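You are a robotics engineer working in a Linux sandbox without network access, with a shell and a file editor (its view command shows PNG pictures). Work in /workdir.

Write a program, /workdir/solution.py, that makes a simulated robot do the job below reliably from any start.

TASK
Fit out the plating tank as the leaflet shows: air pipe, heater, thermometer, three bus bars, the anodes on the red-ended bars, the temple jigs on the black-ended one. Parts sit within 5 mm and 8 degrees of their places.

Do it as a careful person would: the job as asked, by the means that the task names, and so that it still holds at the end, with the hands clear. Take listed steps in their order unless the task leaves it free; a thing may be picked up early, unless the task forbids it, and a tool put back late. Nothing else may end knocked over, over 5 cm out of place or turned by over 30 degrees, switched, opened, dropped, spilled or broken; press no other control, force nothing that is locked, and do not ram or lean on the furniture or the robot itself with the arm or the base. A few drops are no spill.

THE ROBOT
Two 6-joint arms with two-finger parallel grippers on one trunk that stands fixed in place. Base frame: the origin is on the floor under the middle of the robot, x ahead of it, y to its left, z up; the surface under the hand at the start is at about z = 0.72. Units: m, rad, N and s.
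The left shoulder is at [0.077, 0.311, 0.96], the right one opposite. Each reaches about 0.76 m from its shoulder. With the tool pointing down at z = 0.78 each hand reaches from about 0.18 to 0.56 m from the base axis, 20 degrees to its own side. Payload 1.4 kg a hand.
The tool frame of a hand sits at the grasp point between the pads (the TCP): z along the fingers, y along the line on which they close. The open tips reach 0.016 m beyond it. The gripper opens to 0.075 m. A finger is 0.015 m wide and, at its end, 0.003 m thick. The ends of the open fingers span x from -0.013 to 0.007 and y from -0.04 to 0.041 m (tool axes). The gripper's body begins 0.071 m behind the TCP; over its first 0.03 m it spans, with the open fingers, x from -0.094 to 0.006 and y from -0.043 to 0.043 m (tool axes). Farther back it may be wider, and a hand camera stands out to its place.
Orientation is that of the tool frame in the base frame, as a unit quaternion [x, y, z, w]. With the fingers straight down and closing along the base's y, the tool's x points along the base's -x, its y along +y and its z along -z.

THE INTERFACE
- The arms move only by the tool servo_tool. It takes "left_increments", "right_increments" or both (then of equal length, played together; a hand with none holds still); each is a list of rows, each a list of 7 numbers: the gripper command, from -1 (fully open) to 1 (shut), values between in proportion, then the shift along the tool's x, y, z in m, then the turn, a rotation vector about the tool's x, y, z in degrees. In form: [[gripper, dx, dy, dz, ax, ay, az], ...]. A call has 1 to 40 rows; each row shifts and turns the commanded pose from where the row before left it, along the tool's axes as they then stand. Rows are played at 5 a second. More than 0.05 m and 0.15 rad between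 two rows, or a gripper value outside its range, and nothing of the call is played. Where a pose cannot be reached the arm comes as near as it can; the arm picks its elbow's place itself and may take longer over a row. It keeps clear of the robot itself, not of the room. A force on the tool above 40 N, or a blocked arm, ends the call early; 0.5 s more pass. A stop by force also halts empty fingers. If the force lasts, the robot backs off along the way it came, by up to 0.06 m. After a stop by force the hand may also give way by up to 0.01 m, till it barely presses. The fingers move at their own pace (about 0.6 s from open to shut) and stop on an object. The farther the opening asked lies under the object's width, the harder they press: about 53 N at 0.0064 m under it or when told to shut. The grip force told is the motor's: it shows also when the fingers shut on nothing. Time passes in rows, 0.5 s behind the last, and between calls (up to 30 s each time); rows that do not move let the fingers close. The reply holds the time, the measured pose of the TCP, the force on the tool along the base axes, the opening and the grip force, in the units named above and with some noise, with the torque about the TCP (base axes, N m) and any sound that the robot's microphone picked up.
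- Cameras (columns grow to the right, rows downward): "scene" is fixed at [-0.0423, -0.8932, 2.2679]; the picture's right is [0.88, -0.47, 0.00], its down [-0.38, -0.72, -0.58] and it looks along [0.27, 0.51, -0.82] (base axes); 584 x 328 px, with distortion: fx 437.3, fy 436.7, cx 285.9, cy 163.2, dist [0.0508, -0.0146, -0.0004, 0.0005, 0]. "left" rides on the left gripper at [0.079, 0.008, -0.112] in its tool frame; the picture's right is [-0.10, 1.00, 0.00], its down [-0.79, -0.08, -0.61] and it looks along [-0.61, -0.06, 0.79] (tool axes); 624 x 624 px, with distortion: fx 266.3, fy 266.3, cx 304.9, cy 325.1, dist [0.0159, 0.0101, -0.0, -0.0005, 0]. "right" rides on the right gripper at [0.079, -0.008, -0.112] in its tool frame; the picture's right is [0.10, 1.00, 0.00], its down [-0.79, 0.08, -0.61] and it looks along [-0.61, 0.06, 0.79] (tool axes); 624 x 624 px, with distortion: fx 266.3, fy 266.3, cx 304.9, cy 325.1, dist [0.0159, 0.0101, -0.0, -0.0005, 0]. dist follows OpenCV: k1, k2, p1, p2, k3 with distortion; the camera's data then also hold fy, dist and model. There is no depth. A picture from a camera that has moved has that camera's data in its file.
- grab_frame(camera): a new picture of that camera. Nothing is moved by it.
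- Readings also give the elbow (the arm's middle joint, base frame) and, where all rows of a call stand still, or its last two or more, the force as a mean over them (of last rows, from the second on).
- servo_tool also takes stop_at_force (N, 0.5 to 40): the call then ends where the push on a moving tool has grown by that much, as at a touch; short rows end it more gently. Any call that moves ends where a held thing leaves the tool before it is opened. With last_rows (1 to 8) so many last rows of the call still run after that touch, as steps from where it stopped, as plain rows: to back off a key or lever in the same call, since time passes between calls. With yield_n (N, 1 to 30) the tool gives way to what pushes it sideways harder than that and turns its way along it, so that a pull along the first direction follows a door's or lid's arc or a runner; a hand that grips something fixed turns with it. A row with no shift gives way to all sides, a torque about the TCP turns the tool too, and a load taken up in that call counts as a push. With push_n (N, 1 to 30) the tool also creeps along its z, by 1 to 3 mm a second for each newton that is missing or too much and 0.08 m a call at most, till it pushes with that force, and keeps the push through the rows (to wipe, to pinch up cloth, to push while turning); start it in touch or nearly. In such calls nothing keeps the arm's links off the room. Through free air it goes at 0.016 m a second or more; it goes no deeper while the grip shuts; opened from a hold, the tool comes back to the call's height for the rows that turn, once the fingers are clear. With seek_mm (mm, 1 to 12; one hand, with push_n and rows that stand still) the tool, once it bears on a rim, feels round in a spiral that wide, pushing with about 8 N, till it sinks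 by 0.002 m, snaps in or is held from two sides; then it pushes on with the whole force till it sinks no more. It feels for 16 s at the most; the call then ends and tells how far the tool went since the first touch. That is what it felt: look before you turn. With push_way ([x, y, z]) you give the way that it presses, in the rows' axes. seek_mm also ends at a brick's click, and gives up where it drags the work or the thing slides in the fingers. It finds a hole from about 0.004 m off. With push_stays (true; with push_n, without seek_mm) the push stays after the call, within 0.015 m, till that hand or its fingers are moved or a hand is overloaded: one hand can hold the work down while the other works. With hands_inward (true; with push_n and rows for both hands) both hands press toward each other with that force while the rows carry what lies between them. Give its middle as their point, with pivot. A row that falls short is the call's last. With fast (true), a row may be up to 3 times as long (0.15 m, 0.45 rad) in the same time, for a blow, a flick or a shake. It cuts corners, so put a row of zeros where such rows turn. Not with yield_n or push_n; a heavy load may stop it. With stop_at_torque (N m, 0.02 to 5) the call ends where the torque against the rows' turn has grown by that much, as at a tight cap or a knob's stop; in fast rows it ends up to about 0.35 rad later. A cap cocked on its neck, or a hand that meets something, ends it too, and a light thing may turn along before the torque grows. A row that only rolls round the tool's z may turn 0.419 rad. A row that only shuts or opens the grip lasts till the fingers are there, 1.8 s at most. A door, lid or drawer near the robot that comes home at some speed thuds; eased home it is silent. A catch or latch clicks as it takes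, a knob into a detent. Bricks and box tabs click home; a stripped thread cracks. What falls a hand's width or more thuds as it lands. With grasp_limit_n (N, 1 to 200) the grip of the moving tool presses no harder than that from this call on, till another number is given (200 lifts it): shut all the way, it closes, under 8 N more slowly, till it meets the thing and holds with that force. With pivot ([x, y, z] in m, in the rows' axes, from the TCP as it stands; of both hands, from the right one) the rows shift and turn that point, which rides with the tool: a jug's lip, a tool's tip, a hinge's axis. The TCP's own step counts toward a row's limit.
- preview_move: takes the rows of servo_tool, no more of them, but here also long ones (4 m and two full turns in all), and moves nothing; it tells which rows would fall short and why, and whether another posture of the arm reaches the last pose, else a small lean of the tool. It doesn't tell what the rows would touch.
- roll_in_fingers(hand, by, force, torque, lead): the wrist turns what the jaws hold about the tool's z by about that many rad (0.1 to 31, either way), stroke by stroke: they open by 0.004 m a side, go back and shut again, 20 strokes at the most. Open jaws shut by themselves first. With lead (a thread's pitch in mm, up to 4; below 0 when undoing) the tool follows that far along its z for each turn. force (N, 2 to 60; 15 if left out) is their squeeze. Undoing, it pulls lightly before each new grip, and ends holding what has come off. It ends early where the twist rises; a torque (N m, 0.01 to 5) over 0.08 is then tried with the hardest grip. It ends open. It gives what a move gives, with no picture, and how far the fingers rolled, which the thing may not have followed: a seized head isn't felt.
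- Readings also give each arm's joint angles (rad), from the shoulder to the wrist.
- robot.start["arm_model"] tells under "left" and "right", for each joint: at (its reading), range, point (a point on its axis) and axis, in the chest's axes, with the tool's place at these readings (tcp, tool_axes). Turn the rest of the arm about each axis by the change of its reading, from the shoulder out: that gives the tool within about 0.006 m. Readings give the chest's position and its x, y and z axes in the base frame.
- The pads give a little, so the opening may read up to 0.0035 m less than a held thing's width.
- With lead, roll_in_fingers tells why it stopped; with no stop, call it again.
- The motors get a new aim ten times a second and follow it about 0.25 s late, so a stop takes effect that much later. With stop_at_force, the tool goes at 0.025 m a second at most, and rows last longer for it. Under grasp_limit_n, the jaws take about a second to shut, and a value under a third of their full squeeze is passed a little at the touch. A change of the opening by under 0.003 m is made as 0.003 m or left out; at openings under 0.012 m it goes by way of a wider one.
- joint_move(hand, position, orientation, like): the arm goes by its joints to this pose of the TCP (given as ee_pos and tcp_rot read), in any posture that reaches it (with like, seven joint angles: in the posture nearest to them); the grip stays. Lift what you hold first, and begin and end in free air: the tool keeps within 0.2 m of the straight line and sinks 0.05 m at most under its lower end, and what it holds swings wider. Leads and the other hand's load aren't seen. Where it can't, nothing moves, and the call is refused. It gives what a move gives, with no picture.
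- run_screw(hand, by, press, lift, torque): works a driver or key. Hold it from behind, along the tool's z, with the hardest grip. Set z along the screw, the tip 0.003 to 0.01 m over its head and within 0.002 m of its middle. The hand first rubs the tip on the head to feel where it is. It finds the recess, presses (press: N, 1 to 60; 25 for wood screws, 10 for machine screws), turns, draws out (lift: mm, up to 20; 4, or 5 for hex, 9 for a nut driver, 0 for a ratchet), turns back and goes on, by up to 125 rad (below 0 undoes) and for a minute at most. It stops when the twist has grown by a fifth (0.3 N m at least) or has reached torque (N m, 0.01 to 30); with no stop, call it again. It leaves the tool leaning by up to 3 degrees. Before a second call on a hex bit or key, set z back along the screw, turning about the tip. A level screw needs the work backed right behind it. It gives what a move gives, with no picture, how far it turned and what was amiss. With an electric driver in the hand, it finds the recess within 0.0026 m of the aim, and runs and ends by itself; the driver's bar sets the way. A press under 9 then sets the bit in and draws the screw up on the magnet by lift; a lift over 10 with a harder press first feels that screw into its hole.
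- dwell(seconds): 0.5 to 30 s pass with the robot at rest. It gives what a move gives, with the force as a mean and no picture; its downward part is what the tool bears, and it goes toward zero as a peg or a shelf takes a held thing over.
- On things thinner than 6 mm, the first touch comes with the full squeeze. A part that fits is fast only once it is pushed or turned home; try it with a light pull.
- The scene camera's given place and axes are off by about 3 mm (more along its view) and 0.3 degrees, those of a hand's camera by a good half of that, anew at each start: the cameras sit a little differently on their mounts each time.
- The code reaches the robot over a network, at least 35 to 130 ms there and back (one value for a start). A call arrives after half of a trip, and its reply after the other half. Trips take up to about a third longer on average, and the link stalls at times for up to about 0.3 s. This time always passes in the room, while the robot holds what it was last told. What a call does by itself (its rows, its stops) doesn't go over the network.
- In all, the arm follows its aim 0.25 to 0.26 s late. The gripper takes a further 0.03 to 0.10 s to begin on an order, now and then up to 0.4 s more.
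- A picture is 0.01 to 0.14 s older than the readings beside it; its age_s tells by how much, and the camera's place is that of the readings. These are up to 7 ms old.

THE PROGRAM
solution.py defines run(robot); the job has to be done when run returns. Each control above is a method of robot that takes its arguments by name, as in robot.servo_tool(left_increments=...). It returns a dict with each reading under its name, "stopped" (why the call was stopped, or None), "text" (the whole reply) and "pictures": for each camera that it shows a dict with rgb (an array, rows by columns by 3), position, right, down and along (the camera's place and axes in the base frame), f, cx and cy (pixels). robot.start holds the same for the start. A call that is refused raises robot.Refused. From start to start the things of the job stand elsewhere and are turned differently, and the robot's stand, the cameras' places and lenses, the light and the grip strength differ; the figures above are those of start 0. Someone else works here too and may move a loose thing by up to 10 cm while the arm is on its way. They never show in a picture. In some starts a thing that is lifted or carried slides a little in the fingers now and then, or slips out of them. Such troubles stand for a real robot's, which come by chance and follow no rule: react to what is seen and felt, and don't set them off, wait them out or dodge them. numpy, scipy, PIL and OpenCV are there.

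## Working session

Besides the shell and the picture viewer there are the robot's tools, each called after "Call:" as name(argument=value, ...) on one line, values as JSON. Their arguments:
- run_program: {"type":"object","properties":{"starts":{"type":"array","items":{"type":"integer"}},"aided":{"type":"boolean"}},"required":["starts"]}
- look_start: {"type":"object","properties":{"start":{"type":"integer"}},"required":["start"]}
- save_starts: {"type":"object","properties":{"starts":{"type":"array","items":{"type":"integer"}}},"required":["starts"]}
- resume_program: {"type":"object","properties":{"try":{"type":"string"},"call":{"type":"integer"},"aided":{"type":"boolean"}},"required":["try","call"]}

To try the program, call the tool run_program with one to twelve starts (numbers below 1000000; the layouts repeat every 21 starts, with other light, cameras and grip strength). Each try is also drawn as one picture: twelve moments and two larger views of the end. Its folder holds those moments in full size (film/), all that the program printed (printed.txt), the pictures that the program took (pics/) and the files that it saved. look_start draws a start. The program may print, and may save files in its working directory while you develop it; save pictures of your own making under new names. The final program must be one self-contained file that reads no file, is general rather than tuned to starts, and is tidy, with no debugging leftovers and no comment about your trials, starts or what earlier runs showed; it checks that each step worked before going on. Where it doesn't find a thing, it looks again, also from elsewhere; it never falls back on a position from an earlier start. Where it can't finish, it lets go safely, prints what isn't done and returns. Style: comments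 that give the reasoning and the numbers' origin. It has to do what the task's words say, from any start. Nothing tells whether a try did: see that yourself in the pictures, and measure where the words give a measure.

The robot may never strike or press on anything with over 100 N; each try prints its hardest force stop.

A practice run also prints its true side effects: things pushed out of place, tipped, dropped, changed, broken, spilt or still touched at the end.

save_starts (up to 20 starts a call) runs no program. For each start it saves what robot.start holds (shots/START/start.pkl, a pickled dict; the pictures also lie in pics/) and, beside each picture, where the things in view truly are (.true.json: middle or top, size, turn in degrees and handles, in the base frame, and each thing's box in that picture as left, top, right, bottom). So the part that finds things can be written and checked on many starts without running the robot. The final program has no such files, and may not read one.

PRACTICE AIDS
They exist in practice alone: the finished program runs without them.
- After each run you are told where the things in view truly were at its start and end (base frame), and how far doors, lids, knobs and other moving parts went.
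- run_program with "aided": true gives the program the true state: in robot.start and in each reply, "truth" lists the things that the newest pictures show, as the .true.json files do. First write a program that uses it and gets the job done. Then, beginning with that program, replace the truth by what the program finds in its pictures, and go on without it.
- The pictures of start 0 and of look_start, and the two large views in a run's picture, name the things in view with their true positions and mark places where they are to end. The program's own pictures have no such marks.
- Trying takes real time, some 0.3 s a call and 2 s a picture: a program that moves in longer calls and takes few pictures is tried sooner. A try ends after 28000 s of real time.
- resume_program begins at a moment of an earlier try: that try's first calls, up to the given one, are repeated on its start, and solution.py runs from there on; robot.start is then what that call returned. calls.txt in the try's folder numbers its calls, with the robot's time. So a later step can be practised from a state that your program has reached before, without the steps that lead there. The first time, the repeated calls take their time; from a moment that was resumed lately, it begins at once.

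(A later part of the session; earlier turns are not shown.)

```bash
cd /workdir && cat src/80_job.py
```

```text
# -------------------------------------------------------------------- the job

PARKED = {"left": hand_at((320, 420, 1030), 0, 15), "right": hand_at((320, -420, 1030), 0, 15)}
LOOKOUTS = {"left": [hand_at((370, 220, 1050), 0, 12), hand_at((430, 100, 1030), -25, 25),
                     hand_at((370, 330, 1050), -15, 12)],
            "right": [hand_at((370, -250, 1050), 0, 12), hand_at((430, -130, 1020), 25, 25),
                      hand_at((370, -380, 1050), 10, 12)]}
HOVER = 0.93  # a hand this high clears everything on the table by 30 mm
SLIP = slack(9, 0.2, 9, 1, 7, 1)  # between the pads a part can slide and swing, in the tool's axes

# A part, its seat, a name for the step, and free seats where it can wait for a new grip.
Step = collections.namedtuple("Step", "part seat name spare_seats", defaults=[()])


class Job:
    def __init__(self, robot):
        self.belief = Belief()
        self.arms = self.left, self.right = [Arm(robot, self.belief, side) for side in ("left", "right")]
        self.scene = Scene(self.belief, self.arms)
        self.planner = Planner(self.scene)
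        self.busy = self.left  # the arm that moved last

    # -- looking

    def look(self, arm, without=None):
        """Take a picture and measure what it shows, but for a part that is to be measured by itself."""
        self.view = arm.picture()
        self.supports = self.scene.anchor(self.view, arm.camera, (arm.held, without))

    def lookouts(self):
        """Look from one lookout after the other, with each hand in turn."""
        for number, arm in itertools.product(range(3), self.arms):
            self.travel(arm, LOOKOUTS[arm.side][number])
            self.look(arm)
            yield number, arm

    def survey(self):
        """Find everything. Two pictures with each hand also teach the belief that arm's errors."""
        scene = self.scene
        near = {self.left: [scene.tank, scene.anode_stand, scene.holder],
                self.right: [scene.tank, scene.rest, scene.jig_stand, scene.pipe]}
        for number, arm in self.lookouts():
            for thing in scene.fixtures + [scene.pipe]:
                if thing.lost and (number or thing in near[arm]):
                    scene.search_table(self.view, arm.camera, thing)
            if scene.rest.located and scene.bars[0].shape is BAR:
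                scene.tell_bars_apart(self.view, arm.camera)
            if number and arm is self.right and all(t.located and t.shape is not BAR for t in scene.things):
                return
        raise Stuck("not to be made out: " + ", ".join(t.name for t in scene.things if t.lost or t.shape is BAR))

    def find_fixture(self, fixture):
        for _, arm in self.lookouts():
            self.scene.search_table(self.view, arm.camera, fixture)
            if fixture.located:
                return
        raise Stuck("the %s is not to be seen" % fixture.name)

    def find_part(self, step):
        """Look for a part that has fallen or is not where it was: from where the hand is, then from elsewhere."""
        part, scene = step.part, self.scene
        seats = [seat for seat in dict.fromkeys((part.seat, part.home, step.seat, *step.spare_seats)) if seat]
        self.look(self.busy)
        for _, arm in itertools.chain([(0, self.busy)], self.lookouts()):
            scene.search_seats(self.view, arm.camera, part, seats)
            if part.lost and part is scene.pipe:
                scene.search_table(self.view, arm.camera, part)
            if part.located:
                return
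        raise Stuck("the %s is not to be seen" % part.name)

    def check_source(self, arm, part):
        """Look at a part that is about to be taken."""
        expected, fixture = part.pose, part.parent
        self.look(arm, part)
        if self.scene.observe_loose(self.view, arm.camera, part, ASTRAY) < SEEN:
            fixture_gone = fixture in self.scene.fixtures and self.supports.get(fixture, 0) < SEEN
            (fixture if fixture_gone else part).lost = True
            raise Trouble("the %s is not where it was" % part.name)
        if distance(part.pose, expected) > 12 * MM or angle_between(part.pose, expected) > 8:
            raise Trouble("the %s has been moved" % part.name)

    def check_hold(self, arm):
        """Look at the part in the hand, which may have slid or fallen out."""
        part, expected = arm.held, arm.held.value
        self.look(arm)
        if arm.opening < 2:
            raise Trouble("the %s has fallen out of the hand" % part.name)
        if self.scene.observe_loose(self.view, arm.camera, part, SLIP, inv(part.value)) < SEEN:
            raise Trouble("the %s cannot be made out in the hand" % part.name)
        if distance(part.value, expected) > 6 * MM or angle_between(part.value, expected) > 5:
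            raise Trouble("the %s has slid in the fingers" % part.name)

    def check_seat(self, arm, seat):
        """Look at the part in the hand and at where it is going."""
        expected = seat.pose
        self.check_hold(arm)
        if self.supports.get(seat.fixture, SEEN) < SEEN:
            seat.fixture.lost = True
            raise Trouble("the %s is not where it was" % seat.fixture.name)
        if distance(seat.pose, expected) > 12 * MM:
            raise Trouble("the %s has been moved" % seat.fixture.name)

    # -- moving

    def travel(self, arm, goal):
        """Through free air, with the other hand out of the way."""
        other = self.left if arm is self.right else self.right
        if goal is not PARKED[arm.side] and distance(other.hand.pose, PARKED[other.side]) > 40 * MM:
            self.travel(other, PARKED[other.side])
        self.busy = arm
        if not arm.in_step:
            arm.get_in_step()
        arm.go(self.planner.route(arm, goal))

    def withdraw(self, arm):
        """Straight up, until the hand and its load are above the rest or the arm's reach ends."""
        if arm.held and arm.opening < 2:  # shut fingers: the part has fallen out
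            arm.held.hand_to(self.scene.table)
            arm.held.lost, arm.held = True, None
        here = arm.hand.pose
        lowest = apply(arm.held.pose, arm.held.shape.corners)[:, 2].min() if arm.held else here[2, 3] - 0.06
        heights = [h for h in range(8, int((0.865 - lowest) / MM), 4) if arm.links.margin(raised(here, h)) > 3 * MM]
        if heights:
            arm.creep(here, raised(here, heights[-1]), arm.FINGERTIPS, 10)

    # -- one part

    def pick(self, part, plan):
        arm, kind = plan.arm, part.kind

        def grasp(height=0):
            return raised(part.pose @ turn("x", plan.skew) @ plan.grip, height)

        arm.grip = 1 - kind.opening / 37.5
        self.travel(arm, grasp(max(45, (HOVER - grasp()[2, 3]) / MM)))
        self.check_source(arm, part)
        arm.go([grasp(38)])
        self.check_source(arm, part)
        if not arm.creep(grasp(38), grasp(), arm.FINGERTIPS, 5):
            raise Trouble("something is in the fingers' way")
        self.check_source(arm, part)
        arm.settle(grasp(), arm.FINGERTIPS, 1.5)
        arm.open_to(0)
        if not kind.width - 3.5 < arm.opening < kind.width + 1.5:
            arm.open_to(kind.opening)
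            raise Trouble("the fingers did not close on the %s" % part.name)
        fixture, part.value = part.parent, part.value @ turn("x", plan.skew)
        part.hand_to(arm.hand)
        part.loosen(slack(0.5, 1.2, 0.5, 1.5, 1, 1.5), inv(part.value))  # the pads centre it and square it up
        arm.held, arm.first_hold = part, part.value
        self.scene.jostle(fixture)
        self.check_hold(arm)
        way = [M @ inv(part.value) for M in poses_out(part.pose, kind, part.seat)]
        for start, end, stop in zip(way, way[1:], kind.way_out[1:]):
            if not arm.creep(start, end, apply(part.value, kind.tips), stop[3]):
                break
        arm.links.shake(size=2)
        part.loosen(slack(0.5, 0.2, 0.5, 0.5, 1, 0.5), inv(part.value))
        self.check_hold(arm)
        if distance(arm.hand.pose, way[-1]) > 15 * MM:
            raise Trouble("the %s does not come free" % part.name)

    def lower(self, plan, passed):
        """Bring the part down into its seat, with a look at each stop. The stops are noted in passed."""
        arm, seat, part = plan.arm, plan.seat, plan.arm.held
        kind, last = part.kind, len(part.kind.way_in) - 1

        def tool(stop):
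            # The way starts 12 mm early, for the trims to settle, and ends a little below the seat.
            extra = {-1: 12, last: -1.5}.get(stop, 0)
            return raised(poses_in(seat, kind, plan.lean)[max(stop, 0)] @ inv(part.value), extra)

        self.travel(arm, tool(-1))
        part.loosen(slack(0.3, 0.1, 0.3, 0.3, 0.5, 0.3), inv(part.value))
        for stop in range(last + 1):
            self.check_seat(arm, seat)
            passed.append(arm.hand.pose)
            if not arm.creep(tool(stop - 1), tool(stop), apply(part.value, kind.tips), kind.way_in[stop][3]):
                break
        self.check_seat(arm, seat)
        if arm.hand.pose[2, 3] - tool(last)[2, 3] > 4.5 * MM:
            raise Trouble("the %s is held up on its way in" % part.name)

    def put(self, plan):
        arm, seat, part, passed = plan.arm, plan.seat, plan.arm.held, []
        try:
            self.lower(plan, passed)
        except Trouble:
            for tool in passed[:0:-1]:  # back out the way it came in
                if arm.opening > 2 and tool[2, 3] > arm.hand.pose[2, 3] + 2 * MM:
                    arm.creep(arm.hand.pose, tool, apply(part.value, part.kind.tips), 8)
            raise
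        arm.relax()
        arm.open_to(part.kind.opening)
        arm.held = None
        self.scene.jostle(seat.fixture)
        part.rest_in(seat)
        arm.links.shake(size=2)
        arm.creep(arm.hand.pose, raised(arm.hand.pose, 36), arm.FINGERTIPS, 12)
        self.look(arm, part)
        part.lost = self.scene.observe_loose(self.view, arm.camera, part, ASTRAY) < SEEN

    def plan(self, step):
        """Straight to the seat if a hand reaches; else by way of a free place, for a new grip."""
        part, held = step.part, self.busy.held is step.part
        goals = [step.seat] + [seat for seat in (*step.spare_seats, part.home or part.seat) if not part.sits_in(seat)
                               and clearance([(part.shape, raised(seat.pose, 2))], self.scene.shapes([part])) > -2 * MM]
        # A part that has slid toward the fingertips goes back for a new grip, if that is the shorter way.
        if held and distance(inv(part.value), inv(self.busy.first_hold)) > 6 * MM:
            if distance(part.pose, part.seat.pose) < distance(part.pose, step.seat.pose):
                goals.insert(0, part.seat)
        for goal in goals:
            if held or goal is step.seat or self.planner.transfer(part, step.seat, goal.pose):
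                plan = self.planner.transfer(part, goal, None if held else part.pose)
                if plan:
                    return plan
        if held:
            raise Stuck("the %s cannot be set down as it is held" % part.name)
        part.lost = True  # it may have been measured wrongly
        raise Trouble("no hand reaches with the %s" % part.name)

    def install(self, step):
        """Bring a part to its seat, taking up again from wherever something went wrong."""
        part = step.part
        for _ in range(12):
            try:
                for fixture in self.scene.fixtures:
                    if fixture.lost:
                        self.find_fixture(fixture)
                if part.lost:
                    self.find_part(step)
                if part.sits_in(step.seat):
                    return
                plan = self.plan(step)
                if not plan.arm.held:
                    self.pick(part, plan)
                self.put(plan)
            except Trouble as trouble:
                print("Trying again: %s." % trouble)
            self.withdraw(self.busy)
        raise Stuck("the %s would not go into its place" % part.name)

    # -- the whole

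    def steps(self):
        """The leaflet's steps in order. Places are in the tank's frame, from the leaflet's plan view."""
        scene, tank = self.scene, self.scene.tank
        far, near, black = sorted(scene.bars, key=lambda bar: bar.shape is BLACK_BAR)
        # The far anodes go first, so that no hand has to reach over a hung one. Only the left
        # hand may reach the anodes' stand and only the right one their places: they can
        # change hands at the near left place, which is filled last.
        places = [(far, 50, "far right"), (far, -50, "far left"), (near, 50, "near right"), (near, -50, "near left")]
        return [Step(scene.pipe, Seat(tank, 0, 0, 7.8), "air pipe"),
                Step(scene.heater, Seat(tank, -111, 26, 118), "heater"),
                Step(scene.thermometer, Seat(tank, 111, 26, 118), "thermometer"),
                Step(far, Seat(tank, 0, 48, 117.7), "far red bar"),
                Step(black, Seat(tank, 0, 0, 117.7), "black bar"),
                Step(near, Seat(tank, 0, -48, 117.7), "near red bar"),
                *[Step(anode, BarSeat(tank, bar, u), name + " anode", [BarSeat(tank, near, -50)])
                  for anode, (bar, u, name) in zip(scene.anodes, places)],
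                Step(scene.jigs[0], BarSeat(tank, black, 60), "right jig"),
                Step(scene.jigs[1], BarSeat(tank, black, -60), "left jig")]

    def audit(self):
        """Look the tank over from both sides, in case something was knocked out of its place later on."""
        best = {step.part: 0 for step in self.steps()}
        for arm in self.arms:
            self.travel(arm, LOOKOUTS[arm.side][1])
            self.look(arm)
            for part in best:
                best[part] = max(best[part], self.scene.observe_loose(self.view, arm.camera, part, ASTRAY))
        for part, support in best.items():
            part.lost = support < SEEN - 0.1

    def fit_out(self):
        self.survey()
        for step in self.steps():
            self.install(step)
        self.audit()
        for step in self.steps():
            if step.part not in (self.scene.pipe, *self.scene.bars):  # those lie under the rest by now
                self.install(step)

    def let_go(self, arm):
        """Put the part back where it came from; failing that, lower it until it rests on something."""
        plan = self.planner.transfer(arm.held, arm.held.seat)
        with contextlib.suppress(Trouble):
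            if plan:
                self.put(plan)
        if arm.held:
            part, here = arm.held, arm.hand.pose
            height = apply(part.pose, part.shape.corners)[:, 2].min() - TABLE
            arm.creep(here, raised(here, -height / MM), arm.FINGERTIPS, 5)
            arm.open_to(part.kind.opening)
            part.hand_to(self.scene.table)
            arm.held = None
        self.withdraw(arm)

    def finish(self):
        """Empty and park the hands, and say what is left to do."""
        if self.busy.held:
            self.let_go(self.busy)
        with contextlib.suppress(Trouble):
            self.travel(self.busy, PARKED[self.busy.side])
        left_over = [step.name for step in self.steps() if not step.part.sits_in(step.seat)]
        print("Not done: %s." % ", ".join(left_over) if left_over else "The tank is fitted out.")


def run(robot):
    job = Job(robot)
    try:
        job.fit_out()
    except (Stuck, Trouble, robot.Refused) as reason:
        print("Giving up: %s." % reason)
    job.finish()
```

```bash
cd /workdir && cat src/30_vision.py src/40_linkage.py src/50_belief.py
```

```text
# --------------------------------------------------------------------- vision

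BINS = 12  # edge directions, 15 degrees apart


def camera_pose(picture):
    axes = np.array([picture["right"], picture["down"], picture["along"]], float).T
    return pose(Rotation.from_matrix(axes).as_matrix(), picture["position"])


class View:
    """One undistorted picture with its edge points and the pose of its camera."""

    def __init__(self, picture):
        rgb = picture["rgb"]
        self.height, self.width = rgb.shape[:2]
        self.f = np.array([picture["f"], picture.get("fy", picture["f"])])
        self.c = np.array([picture["cx"], picture["cy"]])
        K = np.array([[self.f[0], 0, self.c[0]], [0, self.f[1], self.c[1]], [0, 0, 1]])
        mx, my = cv2.initUndistortRectifyMap(K, np.array(picture.get("dist", np.zeros(5)), float),
                                             None, K, (self.width, self.height), cv2.CV_32FC1)
        self.rgb = cv2.remap(rgb.astype(np.float32), mx, my, cv2.INTER_CUBIC,
                             borderMode=cv2.BORDER_REPLICATE).clip(1, 255)
        self.usable = (mx > 3) & (my > 3) & (mx < self.width - 4) & (my < self.height - 4)
        self.pose = camera_pose(picture)
        self._find_edges()
        self._gaps, self._maps = None, {}

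    def _find_edges(self):
        # The square root evens out the contrast of dark and bright things. Colour is
        # grainier than brightness, so it is smoothed more and counts for less.
        root = np.sqrt(self.rgb)
        grey = root @ np.float32([0.3, 0.55, 0.15])
        layers = [(grey, 0.8), (0.7 * (root[..., 0] - root[..., 1]), 1.1),
                  (0.5 * (root[..., 2] - grey), 1.1)]
        xx = yy = xy = 0
        for layer, sigma in layers:
            layer = cv2.GaussianBlur(layer, (0, 0), sigma)
            gx, gy = cv2.Scharr(layer, -1, 1, 0) / 32, cv2.Scharr(layer, -1, 0, 1) / 32
            xx, yy, xy = xx + gx * gx, yy + gy * gy, xy + gx * gy
        power = np.sqrt((xx + yy + np.hypot(xx - yy, 2 * xy)) / 2)
        angle = np.arctan2(2 * cv2.blur(xy, (3, 3)), cv2.blur(xx - yy, (3, 3))) / 2
        nx, ny = np.cos(angle), np.sin(angle)
        x, y = np.meshgrid(np.arange(self.width, dtype=np.float32), np.arange(self.height, dtype=np.float32))
        ahead, behind = (cv2.remap(power, x + s * nx, y + s * ny, cv2.INTER_CUBIC) for s in (1, -1))
        floor = max(2.8 * np.median(power), 0.05)  # most pixels show grain alone
        peak = (power > ahead) & (power >= behind) & (power > floor) & self.usable
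        off = 0.5 * (behind - ahead)[peak] / (behind + ahead - 2 * power)[peak]
        self.edge_xy = np.c_[x[peak] + off * nx[peak], y[peak] + off * ny[peak]]
        self.edge_angle = angle[peak]
        self.edge_weight = np.minimum(power[peak] / (3 * floor), 1)
        self.tree = cKDTree(self._key(self.edge_xy, self.edge_angle))

    @staticmethod
    def _key(xy, angle):
        """Place and direction as one point, so that 15 degrees count as 2.5 pixels."""
        return np.c_[xy, 5 * np.cos(2 * angle), 5 * np.sin(2 * angle)]

    def match(self, xy, normal, within):
        """For each model point: way to the nearest like edge along the normal, and its weight."""
        angle = np.arctan2(normal[:, 1], normal[:, 0])
        gap, i = self.tree.query(self._key(xy, angle), distance_upper_bound=within + 3)
        i = np.where(np.isfinite(gap), i, 0)
        good = np.isfinite(gap) & (np.cos(2 * (self.edge_angle[i] - angle)) > 0.72)
        return ((self.edge_xy[i] - xy) * normal).sum(1), good * self.edge_weight[i]

    def response(self, sigma):
        """Per direction, how near an edge is, less the local mean so that clutter earns nothing."""
        if self._gaps is None:
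            x, y = np.round(self.edge_xy).astype(int).T
            self._gaps = []
            for k in range(BINS):
                near = (np.cos(2 * (self.edge_angle - k * np.pi / BINS)) > 0.88) & (self.edge_weight > 0.45)
                free = np.ones((self.height, self.width), np.uint8)
                free[y[near], x[near]] = 0
                self._gaps.append(np.minimum(cv2.distanceTransform(free, cv2.DIST_L2, 3), 99))
        if sigma not in self._maps:
            maps = [np.exp(np.float32(-0.5 / sigma ** 2) * gap * gap) for gap in self._gaps]
            self._maps[sigma] = np.array([(m - cv2.blur(m, (41, 41))) * self.usable for m in maps])
        return self._maps[sigma]

    def pixels(self, camera_points):
        return camera_points[..., :2] / np.maximum(camera_points[..., 2:], 1e-3) * self.f + self.c

    def project(self, points):
        return self.pixels(apply(inv(self.pose), points))

    def inside(self, xy):
        x, y = np.round(xy.clip(-1, 9999)).astype(int).T
        within = (x >= 0) & (y >= 0) & (x < self.width) & (y < self.height)
        return within & self.usable[y * within, x * within]

    def outline(self, samples):
        """Camera-frame points, their pixels and their normals, for samples (point, tangent, radius)."""
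        to_camera = inv(self.pose)
        p, t = apply(to_camera, samples[:, :3]), samples[:, 3:6] @ to_camera[:3, :3].T
        p = p + samples[:, 6:7] * unit(np.cross(t, p))
        along = t[:, :2] * p[:, 2:] - p[:, :2] * t[:, 2:]
        return p, self.pixels(p), unit(along[:, ::-1] * [-1, 1])

    def visible(self, things, others=()):
        """The edge samples of the things (shape, pose) that this view shows, in the room's frame."""
        samples = np.vstack([moved(shape.samples, M) for shape, M in things])
        p, xy, _ = self.outline(samples)
        tangent = samples[:, 3:6] @ self.pose[:3, :3]
        slant = np.linalg.norm(np.cross(tangent, unit(p)), axis=1)
        # Samples crowd together on far or foreshortened edges: keep one per 2 pixels or so.
        spacing = 2.5 * MM * slant * self.f[0] / np.maximum(p[:, 2], 1e-3)
        keep = (p[:, 2] > 0.02) & self.inside(xy) & (np.arange(len(p)) * 0.618 % 1 < spacing / 2)
        samples, points = samples[keep], apply(self.pose, p[keep])
        keep = ~self.hidden(points, things) & ~self.hidden(points, others, 0.5 * MM)
        return samples[keep]

    def hidden(self, points, things, grow=-0.25 * MM):
        hidden = np.zeros(len(points), bool)
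        eye = self.pose[:3, 3]
        ways = unit(points - eye)
        for shape, M in things:
            centre = apply(M, shape.centre) - eye
            ahead = np.maximum(ways @ centre, 0)
            near = ~hidden & (centre @ centre - ahead ** 2 < shape.size ** 2)
            if near.any():
                hidden[near] = shape.hides(apply(inv(M), eye), apply(inv(M), points[near]), grow)
        return hidden

    def hits(self, samples):
        """For each sample, how surely an edge lies within about a pixel of it: 0 to 1."""
        _, xy, normal = self.outline(samples)
        gap, weight = self.match(xy, normal, 1.5)
        return np.exp(-0.5 * (gap / 0.8) ** 2) * (weight > 0)

    def slopes(self, samples, frame):
        """Pixels and normals of the samples, and their gain along the normal per small motion of frame."""
        p, xy, normal = self.outline(samples)
        to_frame = inv(frame) @ self.pose
        pull = np.c_[normal * self.f, -(normal * (xy - self.c)).sum(1)] / p[:, 2:] @ to_frame[:3, :3].T
        return xy, normal, np.c_[pull, np.cross(apply(to_frame, p), pull)]

    def fit(self, groups, frames, spread, x, scale):
        """Move each frame so that its group of samples lies on edges.

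        spread is the covariance of all the motions beforehand, x a guess at them that is good
        to scale pixels. Returns the motions, their covariance, and the moved groups."""
        prior, local = np.linalg.inv(spread), [moved(samples, inv(M)) for samples, M in zip(groups, frames)]
        for scale in [s for s in (6, 3, 1.5) if s < 2 * scale] + [0.7]:
            for _ in range(5):
                poses = frames @ screw(x.reshape(-1, 6))
                groups = [moved(samples, M) for samples, M in zip(local, poses)]
                xy, normal, J = zip(*map(self.slopes, groups, poses))
                (gap, weight), J = self.match(np.vstack(xy), np.vstack(normal), 2.5 * scale), block_diag(*J)
                # Neighbouring samples share their errors, so each counts for a fifth.
                weight = 0.2 * weight / (1 + (gap / scale) ** 2) ** 2 / scale ** 2
                information = J.T * weight @ J + prior
                step = np.linalg.solve(information, J.T @ (weight * gap) - prior @ x)
                x = x + step
                if np.abs(J @ step).max() < 0.1 * scale:
                    break
        return x, np.linalg.inv(information), groups

    def guesses(self, samples, frame, spread, count, budget=6000, within=np.inf):
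        """The likeliest motions of frame as (score, motion, pixels to which it is good).

        They come from a grid over 2.5 standard deviations, laid out along the motions
        that show most in the picture and as fine as the budget allows. within says to
        how many pixels the frame's place in the picture is known already."""
        J, root = self.slopes(samples, frame)[2], np.linalg.cholesky(spread)
        axes = root @ np.linalg.eigh(root.T @ J.T @ J @ root)[1]
        # A motion may show in a few edges alone, such as the ends of a bar: go by those.
        gains, step = 0.6 * np.percentile(np.abs(J @ axes), 96, axis=0) + 1e-9, 2.0
        ranges = 1 / np.hypot(1 / gains, 1 / within)
        if ranges.max() < 1.2:
            return [(0.0, np.zeros(6), 1.5)]
        while np.prod(2 * (2.5 * ranges // step) + 1) > 2 * budget:
            step *= 1.4
        grid = np.stack(np.meshgrid(*[np.arange(-n, n + 1) for n in 2.5 * ranges // step]), -1).reshape(-1, 6)
        grid = grid[np.linalg.norm(grid * step / ranges, axis=1) < 2.7]
        motions = grid * step / gains @ axes.T
        scores = self.scores(moved(samples, inv(frame)), frame @ screw(motions), self.response(0.6 * step))
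        return [(scores[i], motions[i], 0.7 * step) for i in best_apart(scores, grid, 2.5, count)]

    def fine_guesses(self, samples, frame, spread, within):
        """The same, with a finer grid round each coarse guess."""
        result = []
        for score, x, scale in self.guesses(samples, frame, spread, 4, within=within):
            if scale > 2:
                there = frame @ screw(x)
                score, more, scale = self.guesses(moved(samples, there @ inv(frame)), there, spread, 1,
                                                  3000, 0.8 * scale)[0]
                x = x + more
            result.append((x, scale))
        return result

    def scores(self, samples, poses, maps):
        """For many poses at once, how well a thing's samples meet edges."""
        samples = samples[::len(samples) // 200 + 1]
        p = self.outline(moved(samples, poses[len(poses) // 2]))[0]
        p = apply(inv(poses[len(poses) // 2]) @ self.pose, p)
        ends = np.vstack([p, p + MM * samples[:, 3:6]])
        ends = np.c_[ends, np.ones(len(ends))].T.astype(np.float32)
        lens = np.array([[self.f[0], 0, self.c[0]], [0, self.f[1], self.c[1]], [0, 0, 1]]) @ inv(self.pose)[:3]
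        result, n = [], len(p)
        for batch in np.array_split((lens @ poses).astype(np.float32), len(poses) // 500 + 1):
            x, y, z = (batch.reshape(-1, 4) @ ends).reshape(len(batch), 3, -1).transpose(1, 0, 2)
            x, y = x / z.clip(1e-3), y / z.clip(1e-3)
            k = np.rint(np.arctan2(x[:, n:] - x[:, :n], y[:, :n] - y[:, n:]) * (BINS / np.pi)).astype(int) % BINS
            x, y = (np.rint(a[:, :n].clip(0, size - 1)).astype(int) for a, size in ((x, self.width), (y, self.height)))
            result.append(maps[k, y, x].mean(1))
        return np.concatenate(result)

    def colours(self, points, others=()):
        """The colours at those of the points that can be seen."""
        xy = self.project(points)
        x, y = np.round(xy[self.inside(xy) & ~self.hidden(points, others)]).astype(int).T
        return self.rgb[y, x]


def moved(samples, M):
    return np.c_[apply(M, samples[:, :3]), samples[:, 3:6] @ M[:3, :3].T, samples[:, 6]]


def best_apart(scores, grid, gap, count):
    """Indices of the best scores whose grid points lie at least gap apart."""
    scores, chosen = scores.copy(), []
    while len(chosen) < count and np.isfinite(scores.max()):
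        chosen.append(int(scores.argmax()))
        scores[np.linalg.norm(grid - grid[chosen[-1]], axis=1) < gap] = -np.inf
    return chosen
# ----------------------------------------------------------------- kinematics

def tool_pose(reading, side):
    return pose(Rotation.from_quat(reading[side + "_tcp_rot"]).as_matrix(), reading[side + "_ee_pos"])


class Linkage:
    """One arm in closed form. Its angles are azimuth, three pitches (down is positive),
    wrist yaw and roll; all are zero with the arm stretched out straight ahead."""

    AXES = "zyyyzx"
    JOINTS = [0, 1, 3, 4, 5, 6]  # the third of the seven listed joints is rigid
    TOOL_AXES = np.array([[0, 0, 1.0], [0, 1, 0], [-1, 0, 0]])

    def __init__(self, start, side):
        model = {key: np.array(value) for key, value in start["arm_model"][side].items()}
        chest = np.array(start["chest position"])
        point, axis = model["point"][self.JOINTS] + chest, unit(model["axis"][self.JOINTS])
        tool = pose(Rotation.from_matrix(model["tool_axes"].T).as_matrix(), model["tcp"] + chest)
        wrist = point[5] + axis[5] * ((point[4] - point[5]) @ axis[5])
        self.base = np.r_[point[0, :2], point[1, 2]]
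        self.lengths = np.linalg.norm(np.diff([self.base, *point[1:4], wrist], axis=0), axis=1)
        self.wrist = apply(inv(tool), wrist)
        self.at_start = self.angles(tool)
        self.signs = np.sign((self.chain(self.at_start)[2] * axis).sum(1))
        self.zero = model["at"][self.JOINTS] - self.signs * self.at_start
        self.limits = np.sort((model["range"][self.JOINTS].T - self.zero) * self.signs, axis=0)

    def chain(self, q):
        """The tool's pose, and a point on each joint's axis with its direction."""
        R, p, points, axes = np.eye(3), self.base, [], []
        for angle, name, length in zip(q, self.AXES, [*self.lengths, 0, 0]):
            k = "xyz".index(name)
            points.append(p)
            axes.append(R[:, k])
            R = R @ rot(np.eye(3)[k] * angle)
            p = p + length * R[:, 0]
        R = R @ self.TOOL_AXES
        return pose(R, p - R @ self.wrist), np.array(points), np.array(axes)

    def tool(self, q):
        return self.chain(q)[0]

    def jacobian(self, q):
        """Shift and turn of the tool, in base axes, for each joint."""
        tool, points, axes = self.chain(q)
        return np.vstack([np.cross(axes, tool[:3, 3] - points).T, axes.T])

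    def solve(self, tools):
        """Elbow-up angles for one pose or many, and the length left before the arm is straight."""
        offset, upper, fore, link = self.lengths
        R = tools[..., :3, :3]
        x, y, z = np.moveaxis(tools[..., :3, 3] + R @ self.wrist - self.base, -1, 0)
        azimuth = np.arctan2(y, x)
        c, s = np.cos(azimuth), np.sin(azimuth)
        along = R[..., 2]
        out, across = along[..., 0] * c + along[..., 1] * s, along[..., 1] * c - along[..., 0] * s
        pitch, yaw = np.arctan2(-along[..., 2], out), np.arcsin(across.clip(-1, 1))
        yaw_axis = np.stack([np.sin(pitch) * c, np.sin(pitch) * s, np.cos(pitch)], -1)
        roll = np.arctan2((R[..., 1] * yaw_axis).sum(-1), -(R[..., 0] * yaw_axis).sum(-1))
        r, z = np.hypot(x, y) - offset - link * np.cos(pitch), z + link * np.sin(pitch)
        span = np.hypot(r, z)
        elbow = np.arccos(((span ** 2 - upper ** 2 - fore ** 2) / (2 * upper * fore)).clip(-1, 1))
        shoulder = -np.arctan2(z, r) - np.arctan2(fore * np.sin(elbow), upper + fore * np.cos(elbow))
        return np.stack([azimuth, shoulder, elbow, pitch - shoulder - elbow, yaw, roll], -1), upper + fore - span

    def angles(self, tools):
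        return self.solve(tools)[0]

    def readings(self, q):
        """The seven joint readings that belong to these angles."""
        return np.insert(self.zero + self.signs * q, 2, 0.0)
# --------------------------------------------------------------------- belief
#
# The hands lie millimetres and degrees from where the motors say, and the fits are to a
# millimetre. So one Kalman filter holds all that is uncertain: each arm's errors, the
# camera mounts, and the pose of every thing relative to whatever carries it. A picture
# measures a thing relative to a camera and so corrects everything between the two.

class Belief:
    def __init__(self):
        self.cov, self.frames = np.zeros((0, 0)), []

    def enrol(self, frame, sigmas):
        first = len(self.cov)
        self.cov = block_diag(self.cov, np.diag(sigmas ** 2))
        self.frames.append(frame)
        return slice(first, len(self.cov))

    def spread(self, J):
        return J @ self.cov @ J.T

    def update(self, J, spread, change, narrowed):
        """Learn that J @ error, with covariance spread so far, is change with covariance narrowed."""
        gain = np.linalg.solve(spread, J @ self.cov).T
        self.cov = self.cov - gain @ (spread - narrowed) @ gain.T
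        self.cov = (self.cov + self.cov.T) / 2
        for frame in self.frames:
            frame.correct(gain[frame.slot] @ change)

    def fade(self, slot, keep, root):
        """Keep that share of what is known about these errors, and add fresh ones: root's columns."""
        scale = np.ones(len(self.cov))
        scale[slot] = keep
        self.cov = self.cov * scale * scale[:, None]
        self.cov[slot, slot] += root @ root.T

    def save(self):
        return self.cov, [(frame.parent, frame.value) for frame in self.frames]

    def restore(self, saved):
        self.cov = saved[0]
        for frame, (parent, value) in zip(self.frames, saved[1]):
            frame.parent, frame.value = parent, value


class Frame:
    """An uncertain pose (its value) relative to a parent frame, or to the base."""

    located = True

    def __init__(self, belief, parent, value, sigmas):
        self.belief, self.parent, self.value = belief, parent, value
        self.slot = belief.enrol(self, sigmas)

    @property
    def pose(self):
        return self.parent.pose @ self.value if self.parent else self.value

    def jacobian(self):
        """How this frame moves in the base frame with each error that the belief holds."""
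        J = self.parent.jacobian() if self.parent else np.zeros((6, len(self.belief.cov)))
        J[:, self.slot] = adjoint(self.pose)
        return J

    def relative_to(self, other):
        """The same, for its motion against another frame and in its own axes."""
        return adjoint(inv(self.pose)) @ (self.jacobian() - other.jacobian())

    def correct(self, error):
        self.value = self.value @ screw(error)

    def loosen(self, sigmas, axes=np.eye(4)):
        """It may have moved by so much along and about these axes, given in its own frame."""
        self.belief.fade(self.slot, 1, adjoint(axes) * sigmas)

    def assume(self, parent, value, sigmas):
        """Forget all about it and start from a guess."""
        self.parent, self.value = parent, value
        self.belief.fade(self.slot, 0, np.diag(sigmas))

    def hand_to(self, parent):
        """From now on it rides on another frame."""
        change = np.eye(len(self.belief.cov))
        change[self.slot] = self.relative_to(parent)
        self.belief.cov = self.belief.spread(change)
        self.parent, self.value = parent, inv(parent.pose) @ self.pose


class Links(Frame):
    """The tool's pose as the links really stand. Its value is a list of joint errors (rad):
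    fixed offsets, give under gravity, and play that changes as each joint moves.

    The figures are this type of arm's, from hand-camera pictures in many postures."""

    OFFSET = np.array([0.005, 0.006, 0.005, 0.04, 0.02, 0.05])
    GIVE = np.array([0, 1.2, 1.4, 5.3, 14.7, 0]) * 1e-3  # per N m
    GIVE_SPREAD = np.array([0.01, 0.3, 0.4, 1, 2.5, 4]) * 1e-3
    PLAY = np.array([0.003, 0.0022, 0.0015, 0.0025, 0.0025, 0.002])
    NOSE_UP = 0.95  # degrees: the readings allow for the mean sag

    def __init__(self, belief, linkage):
        shoulder = Frame(belief, None, pose(p=linkage.base) @ turn("y", -self.NOSE_UP), slack(1, 1, 1, 0.17, 0.17, 0.05))
        super().__init__(belief, shoulder, np.r_[np.zeros(6), self.GIVE, np.zeros(6)],
                         np.r_[self.OFFSET, self.GIVE_SPREAD, self.PLAY])
        self.linkage, self.q = linkage, linkage.at_start
        self._terms, self._cached = self.terms(self.q), (None, None, None)
        # The readings are true in position, despite the offsets, with the tool pointing
        # down in the middle of its range.
        self.lever = linkage.jacobian(linkage.angles(hand_at((440, linkage.base[1] / MM, 850), 0, 0)))[:3]

    def terms(self, q):
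        # Rough masses (kg) at elbow, wrist and gripper: their scale is part of the give.
        tool, points, axes = self.linkage.chain(q)
        torque = np.zeros(6)
        for place, mass, joints in ((points[2], 1.0, 2), (points[3], 0.6, 3), (points[4], 0.6, 4),
                                    (apply(tool, (-0.044, 0, -0.09)), 0.7, 6)):
            torque[:joints] += (np.cross(place - points, (0, 0, -9.8 * mass)) * axes).sum(1)[:joints]
        return np.hstack([np.eye(6), np.diag(torque), np.eye(6)])

    def read(self, q):
        """Take new motor angles. Play is taken up within about a degree of travel."""
        keep = np.exp(-np.abs(q - self.q) / 0.02)
        self.q, self._terms = q, self.terms(q)
        self.shake(keep)

    def shake(self, keep=0.0, size=1.0):
        self.value = np.r_[self.value[:12], keep * self.value[12:]]
        self.belief.fade(slice(self.slot.stop - 6, self.slot.stop), keep,
                         np.diag(size * self.PLAY * np.sqrt(1 - keep ** 2)))

    @property
    def root(self):
        """Takes the linkage's own base frame to the true one."""
        return self.parent.pose @ pose(p=-self.linkage.base - self.lever @ self.value[:6])

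    def chain(self):
        """The tool's true pose, and a point on each joint's axis with its direction."""
        if self._cached[0] is not self.value or self._cached[1] is not self.q:
            root, (tool, points, axes) = self.root, self.linkage.chain(self.q + self._terms @ self.value)
            self._cached = self.value, self.q, (root @ tool, apply(root, points), axes @ root[:3, :3].T)
        return self._cached[2]

    @property
    def pose(self):
        return self.chain()[0]

    def jacobian(self):
        _, points, axes = self.chain()
        J = self.parent.jacobian()
        J[:, self.slot] = np.c_[np.cross(points, axes), axes].T @ self._terms
        J[:3, self.slot.start:self.slot.start + 6] -= self.lever
        return J

    def correct(self, error):
        self.value = self.value + error

    def motors_for(self, tool):
        """The motor angles that put the links at this pose."""
        q = self.linkage.angles(inv(self.root) @ tool)
        return q - self.terms(q - self._terms @ self.value) @ self.value

    def margin(self, tools):
        """How far the poses are inside the arm's range. A degree at a joint counts as 3 mm."""
        q, spare = self.linkage.solve(inv(self.root) @ tools)
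        q = q - self.value[:6]
        room = np.minimum(q - self.linkage.limits[0], self.linkage.limits[1] - q).min(-1)
        return np.minimum(spare, 3 * MM * np.degrees(room))

    def nearest(self, q):
        """The nearest link angles that are 2 degrees inside the range, with the elbow still bent."""
        q = q + max(0, np.radians(12) - q[2]) * np.array([0, -0.5, 1, -0.5, 0, 0])  # this keeps the hand's place
        return q.clip(*self.linkage.limits + self.value[:6] + np.radians([[2], [-2]]))
```

```bash
cd /workdir && cat src/55_arm.py src/70_planner.py
```

```text
# ------------------------------------------------------------------- the arms

class Trouble(Exception):
    """A step did not go as planned."""


class Stuck(Exception):
    """Trying again would not help."""


def raised(M, height):
    return shift(z=height) @ M


def subdivide(poses, step):
    """The poses after the first, with more between them at most step mm or step / 4 degrees apart."""
    result = []
    for A, B in zip(poses, poses[1:]):
        count = int(max(distance(A, B) / MM, 4 * angle_between(A, B)) / step) + 1
        result += [between(A, B, k / count) for k in range(1, count + 1)]
    return result


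class Arm:
    """Moves one hand to true poses, as far as the belief knows the arm's errors.

    Three poses are kept in the motors' terms: where they read, where they are meant to
    read (the aim), and the command. The command leads each joint by what its friction
    will cost, and adds trims that are learnt from the misses."""

    DRAG = np.array([1.5, 4, 4, 10, 11, 9]) * 1e-3  # rad by which a joint trails a slow command
    FINGERTIPS = np.array([[0, 0, 8 * MM]])

    def __init__(self, robot, belief, side):
        self.robot, self.side = robot, side
        self.linkage = Linkage(robot.start, side)
        self.links = Links(belief, self.linkage)
        self.hand = Frame(belief, self.links, np.eye(4), slack(0.5, 0.5, 0.5, 0.2, 0.2, 0.2))
        self.read = self.aim = self.command = self.linkage.tool(self.linkage.at_start)
        self.mount = inv(self.read) @ camera_pose(robot.start["pictures"][side])
        self.camera = Frame(belief, self.hand, self.mount, slack(1.2, 1.2, 2, 0.2, 0.2, 0.2))
        self.lead, self.joint_trim, self.trim = np.zeros(6), np.zeros(6), np.zeros(3)
        self.grip, self.opening = -1.0, robot.start[side + "_grip_width"] / MM
        self.in_step = False  # whether self.command is exactly the robot's own commanded pose
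        self.held = self.first_hold = None  # the part in the hand, and its pose there when it was taken

    def shapes(self):
        """Hand and arm as they stand now."""
        _, points, axes = self.links.chain()
        limbs = [(LIMB, pose(np.c_[way, axes[1], np.cross(way, axes[1])], a))
                 for a, way in zip(points[1:3], unit(np.diff(points[1:4], axis=0)))]
        return hand_shapes(self.hand.pose, self.opening) + limbs

    def note(self, reply):
        self.read, self.opening = tool_pose(reply, self.side), reply[self.side + "_grip_width"] / MM
        self.links.read(self.linkage.angles(self.read))

    def wait(self, seconds=0.5):
        self.note(self.robot.dwell(seconds=seconds))

    def picture(self):
        self.wait()
        # A picture's pose has more digits than a reading, so it serves as the reading.
        view = View(self.robot.grab_frame(camera=self.side)["pictures"][self.side])
        self.read = view.pose @ inv(self.mount)
        self.links.read(self.linkage.angles(self.read))
        return view

    def get_in_step(self):
        """Stay where the hand is, by a move after which the commanded pose is known exactly."""
        here = self.read
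        self.note(self.robot.joint_move(hand=self.side, position=here[:3, 3].tolist(),
                                        orientation=Rotation.from_matrix(here[:3, :3]).as_quat().tolist(),
                                        like=self.linkage.readings(self.linkage.angles(here)).tolist()))
        self.aim, self.command, self.in_step = here, here, True

    def play(self, commands, pace, **options):
        """Command these poses in turn, at pace mm a row. False if the robot stopped short."""
        way = [self.command] + subdivide([self.command] + commands, pace)
        for first in range(0, len(way) - 1, 40):
            stretch = way[first:first + 41]
            steps = [inv(A) @ B for A, B in zip(stretch, stretch[1:])]
            rows = [[self.grip, *D[:3, 3].tolist(), *np.degrees(rotvec(D)).tolist()] for D in steps]
            reply = self.robot.servo_tool(**{self.side + "_increments": rows}, **options)
            self.note(reply)
            if reply["stopped"]:
                # The robot leaves its command on the way, as far along as the tool got, unless it says otherwise.
                on_the_way = min(stretch[:1] + subdivide(stretch, 1), key=lambda M: distance(M, self.read))
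                self.command = self.read if "now the measured" in reply["stopped"] else on_the_way
                self.aim, self.in_step = self.read, False
                return False
            self.command = stretch[-1]
        return True

    def aim_at(self, tool):
        """Make this true pose the aim, and return the command for it."""
        q = self.links.motors_for(tool @ inv(self.hand.value))
        self.lead = (self.lead + 4 * (q - self.linkage.angles(self.aim)) / self.DRAG).clip(-1, 1)
        self.aim = self.linkage.tool(q)
        return pose(p=self.trim) @ self.linkage.tool(q + self.lead * self.DRAG + self.joint_trim)

    def miss(self, points):
        """The way from where these points of the hand are to their aim."""
        return apply(self.aim, points) - apply(self.read, points)

    def trim_wrist(self, gain):
        """Take back a share of the last miss in direction, and return that miss (rad)."""
        miss = self.linkage.angles(self.aim) - self.links.q
        miss = np.array([miss[1:4].sum(), miss[4], miss[5]])  # the three pitches add up
        self.joint_trim[3:] += gain * miss.clip(-0.03, 0.03)
        return np.abs(miss).max()

    def go(self, tools, pace=30):
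        """Straight from pose to pose, through free air. What it falls short by is mostly sag, and starts the trims."""
        self.trim, self.joint_trim = np.zeros(3), np.zeros(6)
        if not self.play([self.aim_at(tool) for tool in tools], pace):
            raise Trouble("the %s arm was stopped on its way" % self.side)
        self.trim_wrist(0.8)

    def step_to(self, tool, points):
        """One short, slow step that takes back 0.4 of the last miss of these points.

        Each step scatters by about half a millimetre, so taking back more would only add noise."""
        self.trim = (self.trim + 0.4 * self.miss(points).mean(0).clip(-3 * MM, 3 * MM)).clip(-10 * MM, 10 * MM)
        return self.play([self.aim_at(tool)], 12, stop_at_force=40)

    def settle(self, tool, points, within):
        """In free air, turn the hand to this pose and bring these points to within so many mm."""
        for _ in range(5):
            self.step_to(tool, points)
            if self.trim_wrist(0.4) < 0.012 and np.linalg.norm(self.miss(points), axis=1).max() < within * MM:
                break

    def creep(self, start, end, points, step):
        """From one pose to the next in short steps. False, and no longer pressing, if the hand is held back."""
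        way, free = unit(apply(end, points).mean(0) - apply(start, points).mean(0)), self.trim
        for tool in subdivide([start, end], step):
            for _ in range(4):
                moving = self.step_to(tool, points)
                # A sinking hand that is free hangs at or below its command, drag apart. One
                # that stays 3.5 mm above it is borne by something, with about 10 N.
                bare = self.linkage.tool(self.linkage.angles(self.aim) + self.joint_trim)
                if not moving or (way[2] < -0.5 and self.read[2, 3] - bare[2, 3] - self.trim[2] > 3.5 * MM):
                    self.trim = free
                    self.relax()
                    return False
                lag = self.miss(points).mean(0) @ way
                if lag < 3 * MM:
                    break
            free = self.trim if lag < 1.5 * MM else free
        return True

    def relax(self):
        """Stop pressing."""
        self.lead, self.aim = np.zeros(6), self.read
        self.play([self.aim_at(self.hand.pose)], 12)

    def open_to(self, width):
        """Set the fingers; 0 shuts them with full force."""
        self.grip = float(np.clip(1 - width / 37.5, -1, 1))
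        self.play([self.command] * 2, 12)
# ------------------------------------------------------------------- planning

# Which arm takes a part by which grip to which seat. For skew and lean, see Kind.
Plan = collections.namedtuple("Plan", "cost arm grip skew lean seat")


def poses_out(source, kind, seat):
    return [source @ shift(u * np.sign(seat.u), v, height) for u, v, height, _ in kind.way_out]


def poses_in(seat, kind, lean):
    poses = [seat.pose @ shift(u * np.sign(seat.u), v, height) for u, v, height, _ in kind.way_in]
    for stop, depth in enumerate(kind.pivots):
        # A leaning bar cannot sink as far into its notches: 0.14 mm less a degree.
        poses[stop] = poses[stop] @ shift(z=0.14 * lean - depth) @ turn("x", lean) @ shift(z=depth)
    return poses


class Planner:
    def __init__(self, scene):
        self.scene = scene

    def obstacles(self, without):
        return self.scene.shapes(without) + [(FURNITURE, np.eye(4))]

    def transfer(self, part, seat, source=None):
        """The best plan to take the part from source to the seat, or None. With no source it is in a hand."""
        kind, options = part.kind, []
        if source is None:
            arms, grips, skews = [arm for arm in self.scene.arms if arm.held is part], inv(part.value)[None], (0,)
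        else:
            arms, grips, skews = self.scene.arms, kind.grips, kind.skews
        tilts = np.degrees(np.arccos(-grips[:, 2, 2]))
        for arm, skew, lean in itertools.product(arms, skews, kind.leans):
            poses = [] if source is None else poses_out(source @ turn("x", skew), kind, part.seat)
            tools = np.array(poses + poses_in(seat, kind, lean))[:, None] @ grips
            margin = arm.links.margin(tools).min(0)
            wrist_yaw = np.degrees(np.abs(arm.linkage.angles(tools)[..., 4])).max(0)
            # Prefer a hand that is near upright, straight on its arm and well inside its range.
            costs = np.abs(tilts - 25) / 10 + wrist_yaw / 30 + (skew + lean) / 5 + ((0.035 - margin).clip(0) / 0.012) ** 2
            options += [(Plan(costs[i], arm, grips[i], skew, lean, seat), i, tools[-1, i])
                        for i in np.flatnonzero(margin > (2 * MM if source is None else 6 * MM))]
        obstacles, best = self.obstacles([part]), None

        def gap(tool):
            """The fingertips should keep 4 mm from things, the rest of the hand 12 mm."""
            return min(3 * clearance(hand_shapes(tool, kind.opening)[1:], obstacles, 4 * MM),
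                       clearance([(PALM, tool), (CAMERA, tool)], obstacles, 12 * MM))

        @functools.cache
        def gap_at_source(i, skew):
            return 12 * MM if source is None else gap(source @ turn("x", skew) @ grips[i])

        for plan, i, seated in sorted(options, key=lambda option: option[0].cost):
            if best and plan.cost > best.cost:
                break
            least = gap_at_source(i, plan.skew) > 0 and min(gap_at_source(i, plan.skew), gap(seated))
            plan = plan._replace(cost=plan.cost + (12 * MM - least) / (2 * MM))
            if least > 0 and (not best or plan.cost < best.cost):
                best = plan
        return best

    def route(self, arm, goal):
        """Tool poses from where the hand is to the goal: up by the shoulder, across by the joints, down."""
        start, root = arm.hand.pose, arm.links.root
        obstacles = self.obstacles([arm.held])
        obstacles += [s for other in self.scene.arms if other is not arm
                      for s in other.shapes() + [(CAMERA, other.hand.pose)]]

        def gap(tool):
            load = [(arm.held.shape, tool @ arm.held.value)] if arm.held else []
            return clearance(hand_shapes(tool, arm.opening) + [(CAMERA, tool)] + load, obstacles, 25 * MM)

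        def lifted(tool, height):
            q = arm.linkage.angles(inv(root) @ tool)
            angle = max(0, height - tool[2, 3]) / np.linalg.norm(tool[:2, 3] - root[:2, 3] - arm.linkage.base[:2])
            return arm.links.nearest(q + angle * np.array([0, -1, 0, 0.5, 0, 0]))

        best, ends = (-np.inf, None), [(tool, gap(tool)) for tool in (start, goal)]
        for height in (0, 0.94, 0.97, 1.0, 1.03, 1.06, 1.1):
            corners = [lifted(start, 0), lifted(start, height), lifted(goal, height), lifted(goal, 0)]
            way = [root @ arm.linkage.tool(a + (b - a) * share) for a, b in zip(corners, corners[1:])
                   for share in np.linspace(0, 1, int(np.abs(b - a).max() / 0.04) + 2)[1:] if (a != b).any()]
            way = way or [start]
            # The gap may be as narrow as it is at either end, and must widen from there.
            spare = min(gap(tool) - min(20 * MM, *(g + 0.15 * distance(tool, end) - MM for end, g in ends))
                        for tool in way)
            best = max(best, (spare, way), key=lambda option: option[0])
            if spare >= 0:
                break
        if best[0] < -12 * MM:
            raise Trouble("no free way for the %s hand" % arm.side)
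        return best[1]
```

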